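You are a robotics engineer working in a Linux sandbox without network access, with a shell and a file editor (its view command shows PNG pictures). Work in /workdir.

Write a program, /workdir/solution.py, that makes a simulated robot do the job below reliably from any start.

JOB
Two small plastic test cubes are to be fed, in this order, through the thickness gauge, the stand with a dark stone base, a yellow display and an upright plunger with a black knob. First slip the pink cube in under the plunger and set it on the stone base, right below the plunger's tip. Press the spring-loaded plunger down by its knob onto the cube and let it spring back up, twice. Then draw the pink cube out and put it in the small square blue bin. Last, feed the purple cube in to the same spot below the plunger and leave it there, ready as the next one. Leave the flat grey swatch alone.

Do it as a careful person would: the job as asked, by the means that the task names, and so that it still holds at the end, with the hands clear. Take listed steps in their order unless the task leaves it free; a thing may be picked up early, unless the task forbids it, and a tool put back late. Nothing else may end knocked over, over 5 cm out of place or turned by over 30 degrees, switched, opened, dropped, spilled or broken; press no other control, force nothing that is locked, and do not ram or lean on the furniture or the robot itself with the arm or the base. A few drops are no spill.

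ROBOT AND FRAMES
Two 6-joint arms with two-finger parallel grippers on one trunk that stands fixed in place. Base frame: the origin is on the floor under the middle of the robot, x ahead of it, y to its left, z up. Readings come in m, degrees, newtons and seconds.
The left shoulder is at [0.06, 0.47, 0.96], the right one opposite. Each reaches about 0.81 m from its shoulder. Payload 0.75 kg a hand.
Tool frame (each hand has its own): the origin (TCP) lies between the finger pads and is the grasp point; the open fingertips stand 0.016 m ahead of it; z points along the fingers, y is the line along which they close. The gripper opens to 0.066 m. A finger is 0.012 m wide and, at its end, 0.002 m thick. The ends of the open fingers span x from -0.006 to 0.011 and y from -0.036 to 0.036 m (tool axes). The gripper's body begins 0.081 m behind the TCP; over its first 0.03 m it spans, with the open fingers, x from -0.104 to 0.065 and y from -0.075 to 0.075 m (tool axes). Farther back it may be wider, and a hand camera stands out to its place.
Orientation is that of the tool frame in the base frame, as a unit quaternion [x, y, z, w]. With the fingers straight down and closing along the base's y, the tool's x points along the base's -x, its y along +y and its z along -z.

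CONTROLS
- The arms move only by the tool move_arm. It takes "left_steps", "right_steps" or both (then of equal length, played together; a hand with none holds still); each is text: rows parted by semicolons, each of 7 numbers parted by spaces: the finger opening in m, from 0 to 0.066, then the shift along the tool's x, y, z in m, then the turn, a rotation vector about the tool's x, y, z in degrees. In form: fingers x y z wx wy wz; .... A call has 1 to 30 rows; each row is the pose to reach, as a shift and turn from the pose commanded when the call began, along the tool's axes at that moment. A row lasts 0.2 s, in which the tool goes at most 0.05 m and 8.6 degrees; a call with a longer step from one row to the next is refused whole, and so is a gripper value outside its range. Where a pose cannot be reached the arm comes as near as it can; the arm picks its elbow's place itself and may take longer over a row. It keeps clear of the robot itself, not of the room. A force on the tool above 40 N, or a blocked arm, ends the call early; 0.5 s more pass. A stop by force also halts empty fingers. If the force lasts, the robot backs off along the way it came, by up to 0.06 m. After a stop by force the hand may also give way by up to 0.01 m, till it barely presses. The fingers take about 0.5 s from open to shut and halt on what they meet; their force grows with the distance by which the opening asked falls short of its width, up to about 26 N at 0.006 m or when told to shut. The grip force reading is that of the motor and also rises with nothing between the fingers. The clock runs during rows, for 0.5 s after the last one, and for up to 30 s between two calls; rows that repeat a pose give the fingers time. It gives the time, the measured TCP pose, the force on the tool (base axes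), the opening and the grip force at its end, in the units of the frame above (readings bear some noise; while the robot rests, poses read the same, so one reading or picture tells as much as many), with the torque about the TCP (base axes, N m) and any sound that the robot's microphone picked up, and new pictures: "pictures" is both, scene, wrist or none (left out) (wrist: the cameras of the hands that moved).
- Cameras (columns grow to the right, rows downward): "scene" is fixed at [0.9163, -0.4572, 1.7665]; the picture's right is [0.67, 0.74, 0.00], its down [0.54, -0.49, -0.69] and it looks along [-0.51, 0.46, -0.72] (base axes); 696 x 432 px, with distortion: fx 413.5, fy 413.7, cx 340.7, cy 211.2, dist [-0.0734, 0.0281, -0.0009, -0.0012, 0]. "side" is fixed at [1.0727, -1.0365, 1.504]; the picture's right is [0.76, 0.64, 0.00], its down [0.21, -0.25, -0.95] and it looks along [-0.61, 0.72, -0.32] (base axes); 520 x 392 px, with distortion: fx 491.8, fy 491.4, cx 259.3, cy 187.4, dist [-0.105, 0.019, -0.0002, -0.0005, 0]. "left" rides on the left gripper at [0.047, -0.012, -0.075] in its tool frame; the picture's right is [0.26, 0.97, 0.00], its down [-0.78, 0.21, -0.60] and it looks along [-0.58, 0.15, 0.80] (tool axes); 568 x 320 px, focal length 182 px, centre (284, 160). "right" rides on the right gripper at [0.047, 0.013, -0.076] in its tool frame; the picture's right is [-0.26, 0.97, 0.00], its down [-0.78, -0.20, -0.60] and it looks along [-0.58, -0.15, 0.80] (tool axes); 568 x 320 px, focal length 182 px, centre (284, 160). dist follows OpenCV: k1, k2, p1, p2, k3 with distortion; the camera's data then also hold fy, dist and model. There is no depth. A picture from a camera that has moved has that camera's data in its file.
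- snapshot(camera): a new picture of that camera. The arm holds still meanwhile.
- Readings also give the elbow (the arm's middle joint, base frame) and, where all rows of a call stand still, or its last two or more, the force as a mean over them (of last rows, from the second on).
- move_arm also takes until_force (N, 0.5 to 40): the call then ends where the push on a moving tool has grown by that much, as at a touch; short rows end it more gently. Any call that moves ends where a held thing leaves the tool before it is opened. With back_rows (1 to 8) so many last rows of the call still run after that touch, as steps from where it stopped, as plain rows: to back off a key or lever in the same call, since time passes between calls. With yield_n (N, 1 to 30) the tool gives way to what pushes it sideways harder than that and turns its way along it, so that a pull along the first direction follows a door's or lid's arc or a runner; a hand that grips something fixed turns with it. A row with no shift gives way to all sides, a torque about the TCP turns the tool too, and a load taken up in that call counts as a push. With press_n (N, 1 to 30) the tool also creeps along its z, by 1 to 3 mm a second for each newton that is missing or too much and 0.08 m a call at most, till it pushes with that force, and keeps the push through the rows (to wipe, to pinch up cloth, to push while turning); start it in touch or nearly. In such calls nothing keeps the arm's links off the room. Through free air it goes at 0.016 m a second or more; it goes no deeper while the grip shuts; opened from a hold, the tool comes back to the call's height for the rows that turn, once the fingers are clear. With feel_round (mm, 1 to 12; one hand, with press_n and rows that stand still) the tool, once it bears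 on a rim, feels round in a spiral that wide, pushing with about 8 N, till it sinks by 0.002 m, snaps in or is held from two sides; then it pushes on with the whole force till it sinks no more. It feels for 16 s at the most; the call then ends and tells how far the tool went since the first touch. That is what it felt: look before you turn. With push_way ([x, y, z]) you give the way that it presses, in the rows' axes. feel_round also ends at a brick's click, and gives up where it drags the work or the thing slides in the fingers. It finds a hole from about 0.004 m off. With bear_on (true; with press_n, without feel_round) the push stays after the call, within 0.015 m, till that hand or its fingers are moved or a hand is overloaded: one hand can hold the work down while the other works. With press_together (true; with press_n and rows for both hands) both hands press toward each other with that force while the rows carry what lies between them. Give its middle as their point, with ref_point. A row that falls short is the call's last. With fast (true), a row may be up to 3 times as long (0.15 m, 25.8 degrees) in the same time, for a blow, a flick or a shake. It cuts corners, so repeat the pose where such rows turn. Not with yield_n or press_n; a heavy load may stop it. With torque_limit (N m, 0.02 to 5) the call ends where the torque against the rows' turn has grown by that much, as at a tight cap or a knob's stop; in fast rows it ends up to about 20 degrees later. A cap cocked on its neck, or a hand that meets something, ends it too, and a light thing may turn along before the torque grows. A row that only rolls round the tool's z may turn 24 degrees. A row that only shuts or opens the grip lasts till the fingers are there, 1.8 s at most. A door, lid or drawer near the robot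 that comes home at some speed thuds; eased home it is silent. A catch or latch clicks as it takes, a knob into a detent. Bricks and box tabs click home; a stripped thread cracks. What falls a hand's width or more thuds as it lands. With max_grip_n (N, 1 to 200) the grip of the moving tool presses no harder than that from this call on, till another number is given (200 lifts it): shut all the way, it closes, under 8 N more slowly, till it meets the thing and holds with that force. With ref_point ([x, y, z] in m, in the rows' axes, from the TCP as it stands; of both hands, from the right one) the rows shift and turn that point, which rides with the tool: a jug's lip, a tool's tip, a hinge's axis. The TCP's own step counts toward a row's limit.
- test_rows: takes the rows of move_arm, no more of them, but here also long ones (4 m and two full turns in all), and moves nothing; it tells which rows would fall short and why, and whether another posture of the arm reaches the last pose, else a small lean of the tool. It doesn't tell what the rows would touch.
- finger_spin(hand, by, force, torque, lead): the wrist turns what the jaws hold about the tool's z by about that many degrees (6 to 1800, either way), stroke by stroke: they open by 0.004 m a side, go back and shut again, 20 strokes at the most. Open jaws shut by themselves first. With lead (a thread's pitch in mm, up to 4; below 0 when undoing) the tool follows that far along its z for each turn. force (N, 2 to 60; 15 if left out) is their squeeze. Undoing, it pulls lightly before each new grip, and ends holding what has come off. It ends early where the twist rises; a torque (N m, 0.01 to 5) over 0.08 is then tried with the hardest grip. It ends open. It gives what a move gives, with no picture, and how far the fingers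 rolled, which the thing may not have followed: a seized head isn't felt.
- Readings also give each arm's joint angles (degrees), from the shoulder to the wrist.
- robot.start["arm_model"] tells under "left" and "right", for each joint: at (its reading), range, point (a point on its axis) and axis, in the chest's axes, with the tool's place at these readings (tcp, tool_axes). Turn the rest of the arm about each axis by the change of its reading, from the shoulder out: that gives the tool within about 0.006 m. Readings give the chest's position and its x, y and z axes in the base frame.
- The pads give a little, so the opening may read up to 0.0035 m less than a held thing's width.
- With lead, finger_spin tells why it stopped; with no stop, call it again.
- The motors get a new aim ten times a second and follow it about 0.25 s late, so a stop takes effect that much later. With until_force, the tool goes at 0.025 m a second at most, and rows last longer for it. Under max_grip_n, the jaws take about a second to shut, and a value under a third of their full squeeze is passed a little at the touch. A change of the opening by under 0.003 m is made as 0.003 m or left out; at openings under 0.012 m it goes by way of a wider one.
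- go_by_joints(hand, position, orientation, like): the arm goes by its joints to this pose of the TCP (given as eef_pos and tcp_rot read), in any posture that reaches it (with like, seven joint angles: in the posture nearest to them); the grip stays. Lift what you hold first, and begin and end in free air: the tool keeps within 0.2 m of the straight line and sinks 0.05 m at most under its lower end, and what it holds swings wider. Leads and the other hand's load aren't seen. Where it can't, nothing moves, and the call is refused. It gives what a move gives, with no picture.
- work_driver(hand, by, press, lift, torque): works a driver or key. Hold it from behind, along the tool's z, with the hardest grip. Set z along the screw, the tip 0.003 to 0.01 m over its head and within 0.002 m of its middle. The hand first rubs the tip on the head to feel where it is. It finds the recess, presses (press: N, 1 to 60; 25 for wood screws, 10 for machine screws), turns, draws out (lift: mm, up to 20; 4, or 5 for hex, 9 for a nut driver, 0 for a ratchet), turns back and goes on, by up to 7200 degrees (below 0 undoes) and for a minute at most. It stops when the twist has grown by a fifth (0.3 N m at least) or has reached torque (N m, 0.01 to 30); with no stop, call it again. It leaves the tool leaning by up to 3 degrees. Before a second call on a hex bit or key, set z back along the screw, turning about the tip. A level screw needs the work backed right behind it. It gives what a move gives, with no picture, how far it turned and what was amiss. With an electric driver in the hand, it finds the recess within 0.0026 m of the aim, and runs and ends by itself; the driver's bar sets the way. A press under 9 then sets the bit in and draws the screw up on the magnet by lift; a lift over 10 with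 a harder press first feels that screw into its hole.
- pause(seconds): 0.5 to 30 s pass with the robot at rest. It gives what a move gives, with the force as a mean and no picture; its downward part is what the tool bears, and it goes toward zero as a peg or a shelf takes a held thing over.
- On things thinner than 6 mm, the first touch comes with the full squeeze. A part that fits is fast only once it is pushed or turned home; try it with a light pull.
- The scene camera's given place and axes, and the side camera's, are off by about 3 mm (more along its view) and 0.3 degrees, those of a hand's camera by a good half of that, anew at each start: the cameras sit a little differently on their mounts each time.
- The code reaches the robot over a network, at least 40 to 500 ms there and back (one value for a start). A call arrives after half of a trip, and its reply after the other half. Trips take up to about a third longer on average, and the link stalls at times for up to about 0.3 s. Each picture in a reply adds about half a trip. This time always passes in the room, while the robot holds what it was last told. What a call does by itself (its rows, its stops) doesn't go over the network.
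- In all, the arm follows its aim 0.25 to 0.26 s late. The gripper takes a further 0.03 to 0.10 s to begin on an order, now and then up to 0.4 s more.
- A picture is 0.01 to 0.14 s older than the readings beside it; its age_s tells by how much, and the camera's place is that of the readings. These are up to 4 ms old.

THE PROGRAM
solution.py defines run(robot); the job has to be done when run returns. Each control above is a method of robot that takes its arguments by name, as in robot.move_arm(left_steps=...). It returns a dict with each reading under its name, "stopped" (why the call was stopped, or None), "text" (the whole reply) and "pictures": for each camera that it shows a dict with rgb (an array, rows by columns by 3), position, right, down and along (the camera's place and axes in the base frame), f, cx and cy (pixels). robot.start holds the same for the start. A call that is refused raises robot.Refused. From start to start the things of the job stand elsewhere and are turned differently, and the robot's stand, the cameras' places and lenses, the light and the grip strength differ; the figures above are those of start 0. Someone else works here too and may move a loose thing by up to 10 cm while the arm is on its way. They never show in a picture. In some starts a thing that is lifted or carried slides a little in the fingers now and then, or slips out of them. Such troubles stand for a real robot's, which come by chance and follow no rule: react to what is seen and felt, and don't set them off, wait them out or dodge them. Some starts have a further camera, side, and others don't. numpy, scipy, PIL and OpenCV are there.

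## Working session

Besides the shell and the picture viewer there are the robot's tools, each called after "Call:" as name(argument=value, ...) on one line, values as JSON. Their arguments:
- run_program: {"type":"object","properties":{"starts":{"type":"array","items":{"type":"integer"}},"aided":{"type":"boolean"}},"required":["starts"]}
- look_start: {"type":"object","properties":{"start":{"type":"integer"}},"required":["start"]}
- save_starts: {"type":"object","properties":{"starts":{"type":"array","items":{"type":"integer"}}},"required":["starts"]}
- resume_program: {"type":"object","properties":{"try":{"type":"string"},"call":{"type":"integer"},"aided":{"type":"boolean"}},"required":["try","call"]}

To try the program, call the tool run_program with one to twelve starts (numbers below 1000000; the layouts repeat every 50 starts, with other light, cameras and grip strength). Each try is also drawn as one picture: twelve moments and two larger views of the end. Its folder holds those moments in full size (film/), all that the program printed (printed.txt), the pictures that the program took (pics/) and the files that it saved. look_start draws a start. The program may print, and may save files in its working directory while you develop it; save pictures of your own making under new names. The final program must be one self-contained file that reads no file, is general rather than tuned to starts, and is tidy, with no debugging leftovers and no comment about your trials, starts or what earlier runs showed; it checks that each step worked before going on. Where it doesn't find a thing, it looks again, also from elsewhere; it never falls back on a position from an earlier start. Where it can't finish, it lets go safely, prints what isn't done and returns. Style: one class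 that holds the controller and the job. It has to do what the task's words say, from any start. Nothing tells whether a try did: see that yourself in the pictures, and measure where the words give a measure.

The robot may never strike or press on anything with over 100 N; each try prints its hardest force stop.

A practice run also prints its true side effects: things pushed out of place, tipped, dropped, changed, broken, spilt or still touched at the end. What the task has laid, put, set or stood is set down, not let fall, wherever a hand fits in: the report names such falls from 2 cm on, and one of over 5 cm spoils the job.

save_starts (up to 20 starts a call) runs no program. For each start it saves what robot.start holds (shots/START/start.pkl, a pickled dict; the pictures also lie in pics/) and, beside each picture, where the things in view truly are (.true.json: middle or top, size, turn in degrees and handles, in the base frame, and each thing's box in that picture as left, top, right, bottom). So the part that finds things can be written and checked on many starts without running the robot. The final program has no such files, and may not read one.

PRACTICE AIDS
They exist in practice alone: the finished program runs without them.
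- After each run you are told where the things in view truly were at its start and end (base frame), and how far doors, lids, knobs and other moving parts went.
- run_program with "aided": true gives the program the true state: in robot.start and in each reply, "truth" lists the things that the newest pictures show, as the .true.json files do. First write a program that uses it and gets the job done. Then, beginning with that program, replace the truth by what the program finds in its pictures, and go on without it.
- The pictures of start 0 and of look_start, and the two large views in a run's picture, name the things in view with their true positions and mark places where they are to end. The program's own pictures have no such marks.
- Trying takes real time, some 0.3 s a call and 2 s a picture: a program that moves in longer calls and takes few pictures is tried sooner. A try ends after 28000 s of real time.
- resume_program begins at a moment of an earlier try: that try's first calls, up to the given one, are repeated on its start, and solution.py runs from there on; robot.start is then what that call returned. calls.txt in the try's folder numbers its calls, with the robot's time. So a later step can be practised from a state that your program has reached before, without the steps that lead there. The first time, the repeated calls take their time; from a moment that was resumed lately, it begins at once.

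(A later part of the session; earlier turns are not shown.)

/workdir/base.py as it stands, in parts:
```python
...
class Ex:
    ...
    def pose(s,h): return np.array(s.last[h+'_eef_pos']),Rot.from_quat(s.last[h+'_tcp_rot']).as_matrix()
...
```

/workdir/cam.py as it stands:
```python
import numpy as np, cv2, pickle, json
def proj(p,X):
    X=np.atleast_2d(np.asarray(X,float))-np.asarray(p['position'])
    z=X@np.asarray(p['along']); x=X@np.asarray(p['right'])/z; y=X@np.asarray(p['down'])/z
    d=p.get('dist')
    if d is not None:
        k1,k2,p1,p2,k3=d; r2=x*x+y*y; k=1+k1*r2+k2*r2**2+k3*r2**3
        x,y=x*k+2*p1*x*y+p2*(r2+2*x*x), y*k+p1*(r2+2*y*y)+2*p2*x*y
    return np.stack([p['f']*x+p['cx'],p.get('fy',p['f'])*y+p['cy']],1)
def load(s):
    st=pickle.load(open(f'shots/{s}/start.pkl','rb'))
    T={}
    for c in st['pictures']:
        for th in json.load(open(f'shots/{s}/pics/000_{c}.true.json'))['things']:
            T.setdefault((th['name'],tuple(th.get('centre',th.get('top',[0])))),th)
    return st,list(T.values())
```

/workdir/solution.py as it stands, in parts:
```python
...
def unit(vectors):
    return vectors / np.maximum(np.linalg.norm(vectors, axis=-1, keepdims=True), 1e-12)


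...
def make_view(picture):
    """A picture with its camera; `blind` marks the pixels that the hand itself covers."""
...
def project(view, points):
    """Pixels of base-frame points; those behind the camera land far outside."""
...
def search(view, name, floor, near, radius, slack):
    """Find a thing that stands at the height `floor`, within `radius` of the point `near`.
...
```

View /workdir/w/a.png

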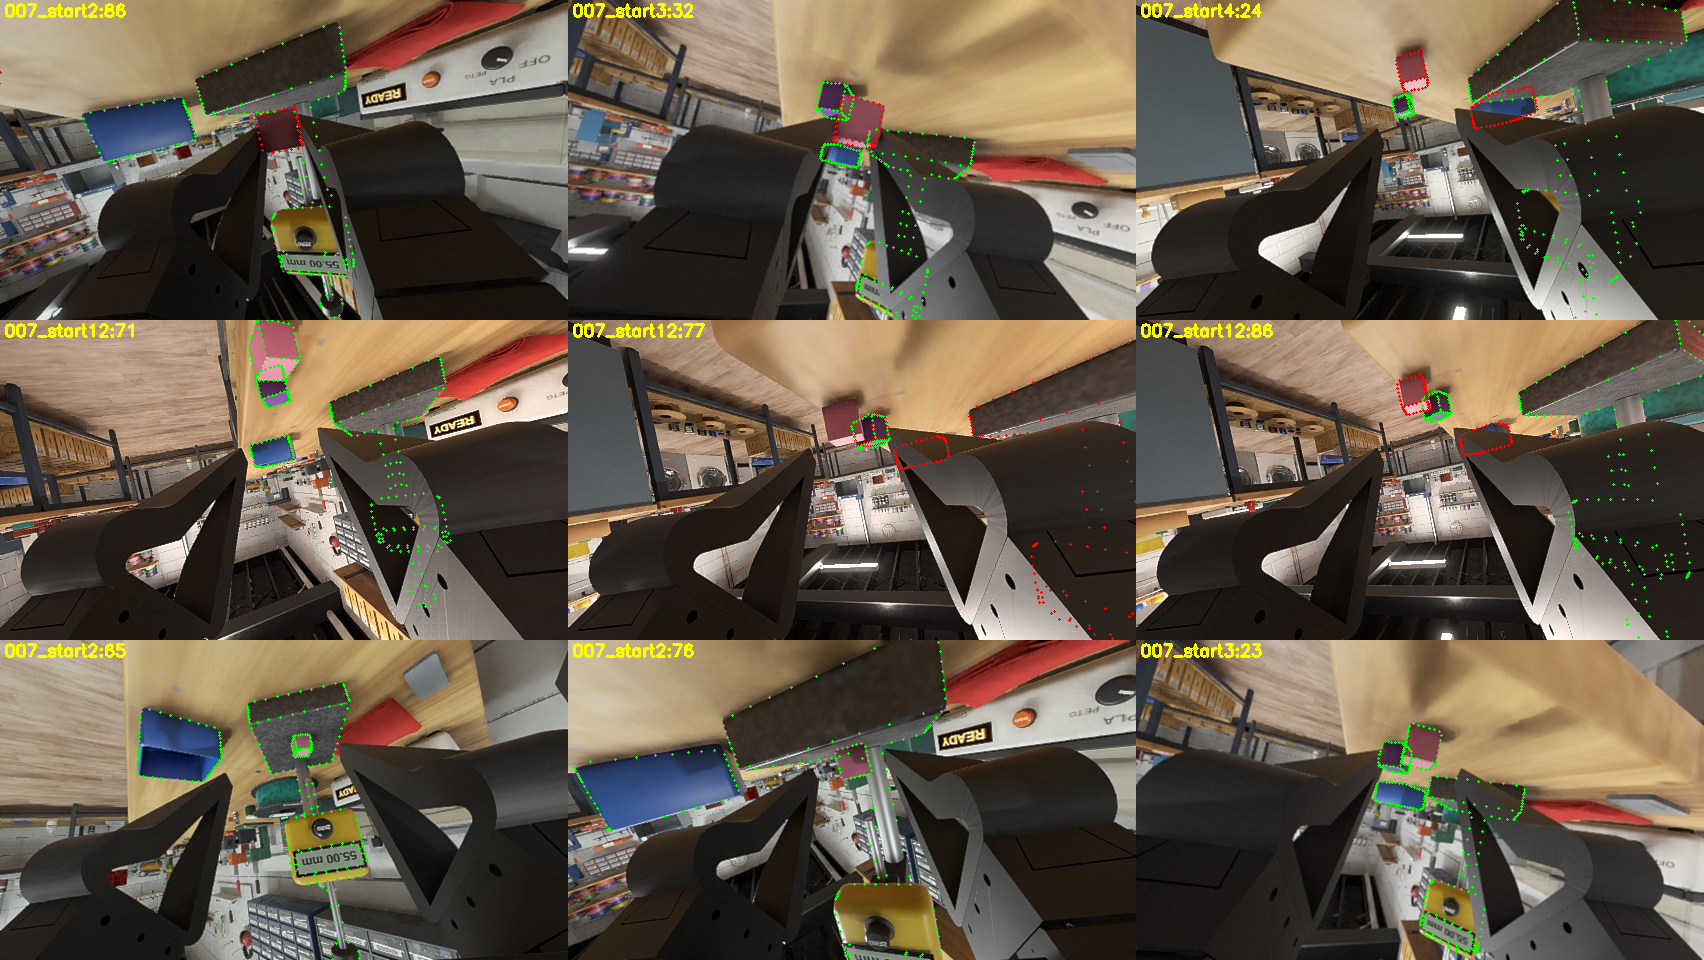

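```bash
cd /workdir && cat > colstat.py <<'E'
import pickle,glob,cv2,numpy as np
from types import SimpleNamespace
import solution as S
from cam import load
def white(rgb):
    p=cv2.resize(rgb.astype('f4'),None,fx=.25,fy=.25,interpolation=cv2.INTER_AREA).reshape(-1,3)
    p=p[(p.min(1)>60)&(p.max(1)<245)]
    c=np.log(p[:,[0,2]]/p[:,[1]]); m=np.zeros(2)
    for r in (.12,.08,.06,.05,.04,.04):
        w=np.exp(-((c-m)**2).sum(1)/(2*r*r))*p[:,1]; m=w@c/w.sum()
    return np.exp([m[0],0,m[1]])
rows=[]
def faces(v,rgb,pose,name,tag,wb,blind=None):
    eye=v.pose[:3,3]
    for ax in range(3):
        for sg in (-1,1):
            n=sg*pose[:3,ax]; c=pose[:3,3]+.01*n
            look=S.unit(eye-c)
            if look@n<.25: continue
            size=v.lens[0,0]*.02/np.linalg.norm(eye-c)*(look@n)
            if size<4: continue
            px=S.project(v,c[None])[0]
            x,y=np.rint(px).astype(int)
            if not(2<x<rgb.shape[1]-3 and 2<y<rgb.shape[0]-3): continue
            r=1 if size>7 else 0
            rows.append((name,tag,n[2]>.6,rgb[y-r:y+r+1,x-r:x+r+1].reshape(-1,3).mean(0),wb))
for f in sorted(glob.glob('runs/*/log.pkl')):
    L=pickle.load(open(f,'rb')); ws=[]
    for e in L:
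        if e['cam'] not in S.HANDS: continue
        wb=white(e['rgb']); ws.append(wb)
        v=SimpleNamespace(pose=e['pose'],lens=e['lens'],dist=e['dist'])
        for n in S.CUBES:
            if e['held'] and e['held'][0]==n: continue
            if n in e['seen'] and not('start12' in f and n=='pink' and abs(e['things'][n][0,3]-.368)>.01): faces(v,e['rgb'],e['things'][n],n,f[5:15]+':%d'%e['t'],wb)
    ws=np.array(ws); print(f,np.round(np.median(ws,0),2),np.round(ws.std(0),3))
W={}
for s in range(60):
    st,T=load(s)
    for cam,p in st['pictures'].items():
        W.setdefault(cam,[]).append(white(p['rgb']))
        if cam in S.HANDS: continue
        v=S.make_view(p)
        for n in S.CUBES:
            f=S.search(v,n,S.BENCH,S.WORK_MIDDLE,.5,(.004,.3*S.DEG))
            if f: faces(v,p['rgb'],f.pose,n,f'{s}{cam}',W[cam][-1])
for c in W: print(c,np.round(np.min(W[c],0),2),np.round(np.max(W[c],0),2))
pickle.dump(rows,open('w/col.pkl','wb'))
im=np.full((500,1400,3),255,np.uint8)
for name,tag,top,c,wb in rows:
    for k,cc in enumerate((c,c/wb)):
        x,y=np.log(cc[0]/cc[1]),np.log(cc[2]/cc[1])
        cv2.circle(im,(int(k*700+100+x*450),int(400-y*350)),3,((0,0,255) if name=='pink' else (255,0,0)),-1 if top else 1)
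for k in (0,1):
    for g in np.arange(0,1.3,.2):
        cv2.line(im,(int(k*700+100+g*450),0),(int(k*700+100+g*450),500),(200,200,200)); cv2.line(im,(k*700,int(400-g*350)),(k*700+690,int(400-g*350)),(200,200,200))
cv2.imwrite('w/a.png',im)
E
python3 colstat.py
```

```text
Traceback (most recent call last):
  File "/workdir/colstat.py", line 31, in <module>
    wb=white(e['rgb']); ws.append(wb)
             ~^^^^^^^
KeyError: 'rgb'
```

View /workdir/w/a.png

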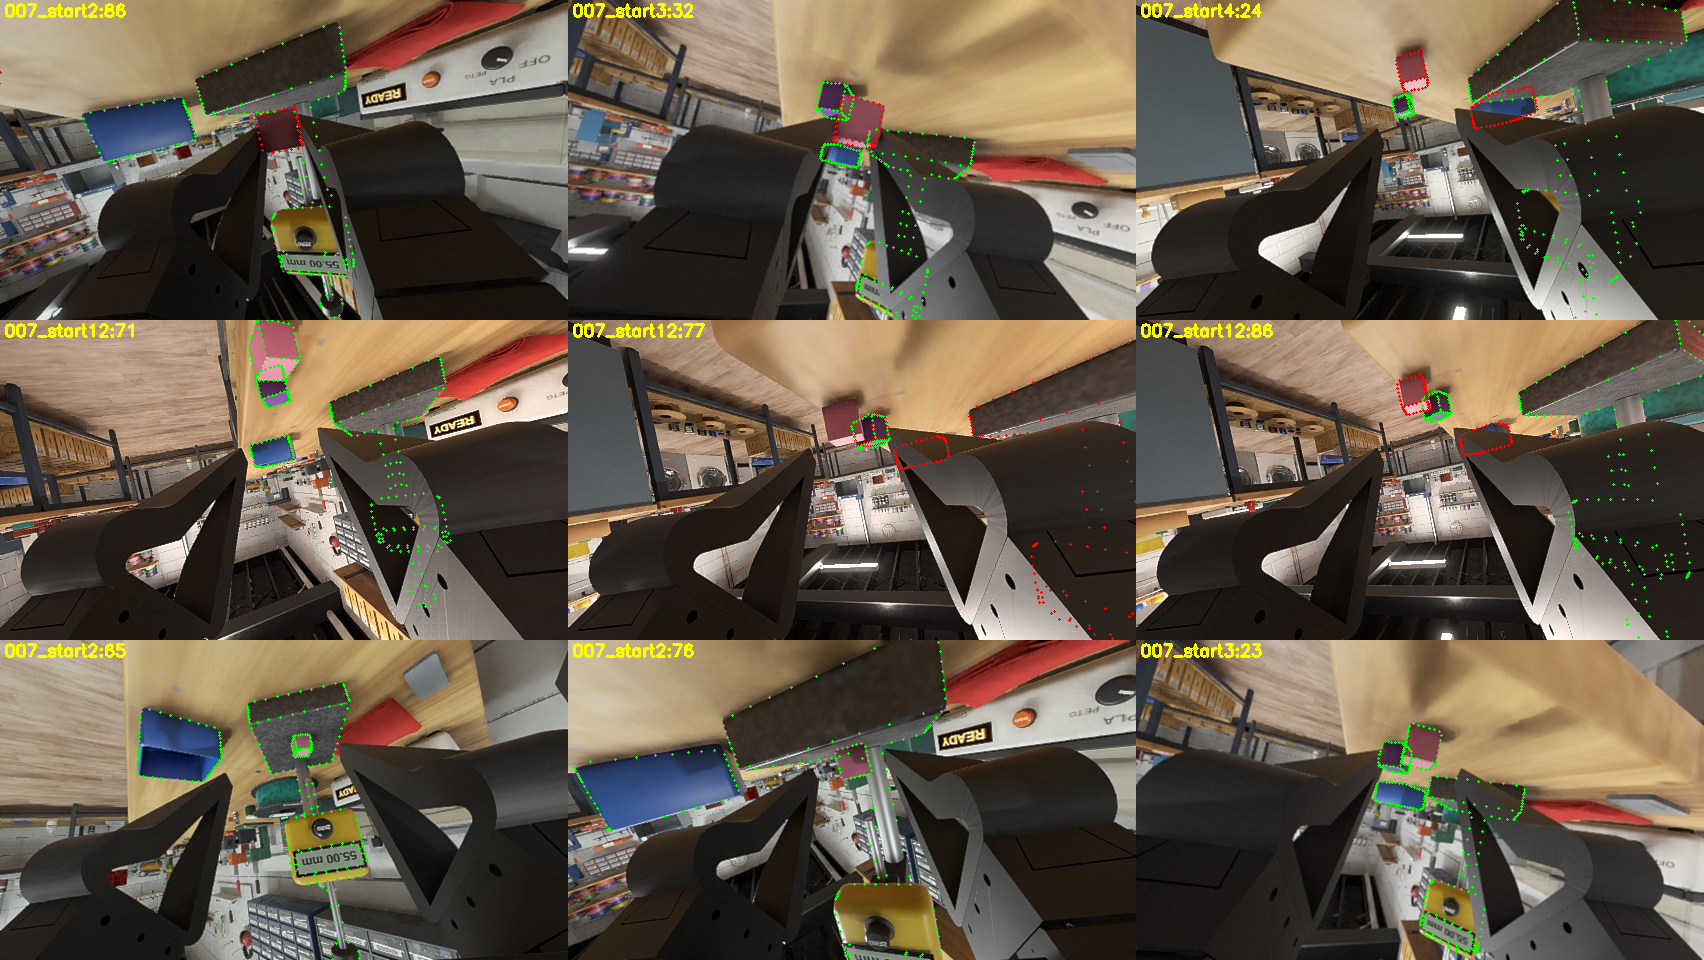

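```bash
cd /workdir && sed -i "s#glob.glob('runs/\*/log.pkl')#glob.glob('runs/00[6-9]*/log.pkl')#" colstat.py && python3 colstat.py
```

```text
runs/006_start0/log.pkl [0.99 1.   0.98] [0.029 0.    0.026]
runs/007_start1/log.pkl [1.   1.   0.97] [0.04  0.    0.034]
runs/007_start12/log.pkl [1.06 1.   0.95] [0.009 0.    0.008]
runs/007_start2/log.pkl [1.   1.   0.96] [0.018 0.    0.017]
runs/007_start3/log.pkl [1.01 1.   0.98] [0.003 0.    0.005]
runs/007_start4/log.pkl [1.01 1.   0.96] [0.006 0.    0.006]
runs/007_start7/log.pkl [1.04 1.   0.95] [0.004 0.    0.006]
scene [0.87 1.   0.87] [1.16 1.   1.07]
right [1.07 1.   0.84] [1.2  1.   0.92]
left [0.95 1.   0.92] [1.12 1.   1.02]
side [0.96 1.   0.89] [1.1  1.   1.02]
```

View /workdir/w/a.png

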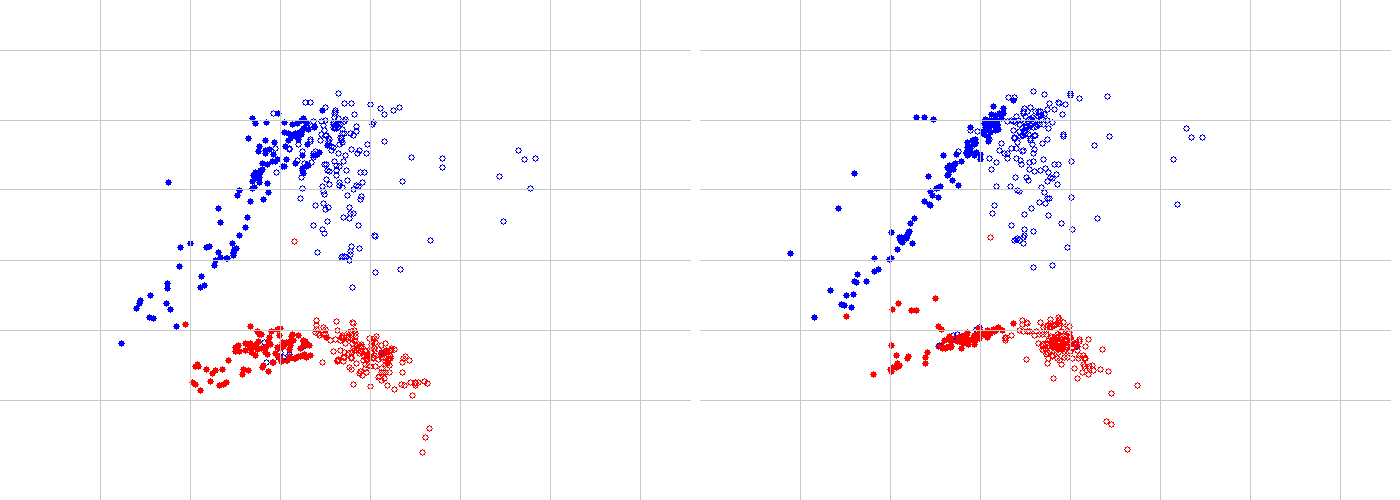

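```bash
cd /workdir && grep -E "^\[|^[a-z]" runs/007_start7/printed.txt | sed -e 's/ err .*//' -e 's/\[.bin.[^]]*\]//' | cut -c1-175 | head -48
```

```text
[7] travel left [434.0, 214.0, 1013.0] az -40 pitch 58 q [-33.0, 0.0, 105.0, -5.0, 43.0, 10.0] miss [0.8, -0.2, -2.6]
[7] look left  bin [600.8, -40.8, 859.3]/56 gauge [518.5, 131.3, 891.0]/0
[11] travel left [401.0, 163.0, 1006.0] az -10 pitch 50 q [-53.0, 3.0, 107.0, 37.0, 46.0, -64.0] miss [-1.5, 1.0, -0.6]
[11] look left  bin [600.8, -41.0, 859.1]/52 gauge [517.9, 131.5, 891.0]/0 pink [431.2, 190.4, 871.4]/35
[17] travel left [480.0, 240.0, 1006.0] az -70 pitch 50 q [-16.0, 9.0, 98.0, -40.0, 54.0, 72.0] miss [1.9, 0.4, -0.4]
[17] look left  bin [602.3, -45.7, 858.0]/53 gauge [517.7, 130.5, 891.0]/0 pink [397.5, 79.1, 869.4]/52 purple [397.3, 78.3, 868.9]/52
[26] travel left [352.0, 115.0, 932.0] az -38 pitch 35 q [-58.0, 5.0, 129.0, 113.0, 18.0, -126.0] miss [-3.2, 0.9, -0.6]
[26] look left  bin [606.7, -38.4, 860.5]/62 gauge [518.3, 130.3, 891.0]/0 pink [431.2, 189.1, 870.6]/36 purple [343.6, 132.6, 870.1]/48
[31] travel left [386.0, 157.0, 934.0] az 36 pitch 50 q [-60.0, 24.0, 91.0, 41.0, 75.0, -110.0] miss [-0.6, 0.6, -0.7]
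[31] look left ['gauge', 'pink'] gauge [516.9, 131.5, 891.0]/-0 pink [430.3, 189.7, 870.6]/36
[36] look left ['pink'] pink [430.7, 190.1, 870.5]/36
[42] look left ['pink'] held [5.0, 0.1, 10.0] p-50
[46] travel left [406.0, 112.0, 933.0] az 10 pitch 24 q [-67.0, 27.0, 101.0, 78.0, 65.0, -123.0] miss [1.3, -0.2, -0.8]
[46] look left  bin [596.9, -38.6, 860.9]/55 gauge [516.4, 131.9, 890.9]/-0 held [5.1, 0.1, 9.9] p-50
[50] look left  bin [596.9, -38.6, 860.9]/55 gauge [516.3, 132.0, 890.9]/-0 held [5.2, -0.1, 10.6] p-50
[53] look left  bin [660.8, -72.9, 860.8]/49 gauge [516.3, 131.8, 890.9]/-0 held [5.0, -0.2, 10.9] p-51
[74] travel left [459.0, 195.0, 972.0] az -40 pitch 50 q [-33.0, 5.0, 110.0, -11.0, 26.0, 16.0] miss [-0.6, 1.7, -0.9]
[74] look left  bin [597.9, -32.2, 860.2]/45 gauge [515.9, 131.9, 890.9]/-0 pink [513.9, 131.8, 902.9]/11
the pink cube rests 1.6 mm from the spot below the tip
done: set the pink cube under the plunger
[79] travel left [464.0, 184.0, 1177.0] az -50 pitch 24 q [-27.0, -8.0, 98.0, -43.0, 33.0, 48.0] miss [-1.7, 1.4, 4.7]
[79] look left []
depths [-4.7  0.8  6.7  7.2  9.2 10.9 12.8 17.8 22.3 30.1 32.8 33.1 33.3] [2.6, -1.8, 11.0]
depths [-6.3 -2.2  0.9  1.5  5.   5.1  8.1 11.5 17.5 23.  29.1 33.1 33.1 33.5] [4.7, -0.7, 14.4]
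[140] travel left [459.0, 195.0, 972.0] az -40 pitch 50 q [-32.0, 4.0, 111.0, -12.0, 25.0, 17.0] miss [-0.4, 3.0, 1.3]
[140] look left ['gauge', 'pink'] gauge [515.9, 131.9, 890.9]/-0 pink [513.7, 131.8, 903.0]/10
after pressing 0.001757828692035017
done: press the plunger twice
put the pink cube in the bin: no clear way for the hand
put the pink cube in the bin: no clear way for the hand
put the pink cube in the bin: no clear way for the hand
put the pink cube in the bin: no clear way for the hand
put the pink cube in the bin: no clear way for the hand
[157] travel left [285.0, 386.0, 1159.0] az -115 pitch 89 q [-19.0, -21.0, 91.0, -0.0, 108.0, -0.0] miss [-1.9, 5.1, 3.6]
not done: put the pink cube in the bin
not done: set the purple cube under the plunger
```

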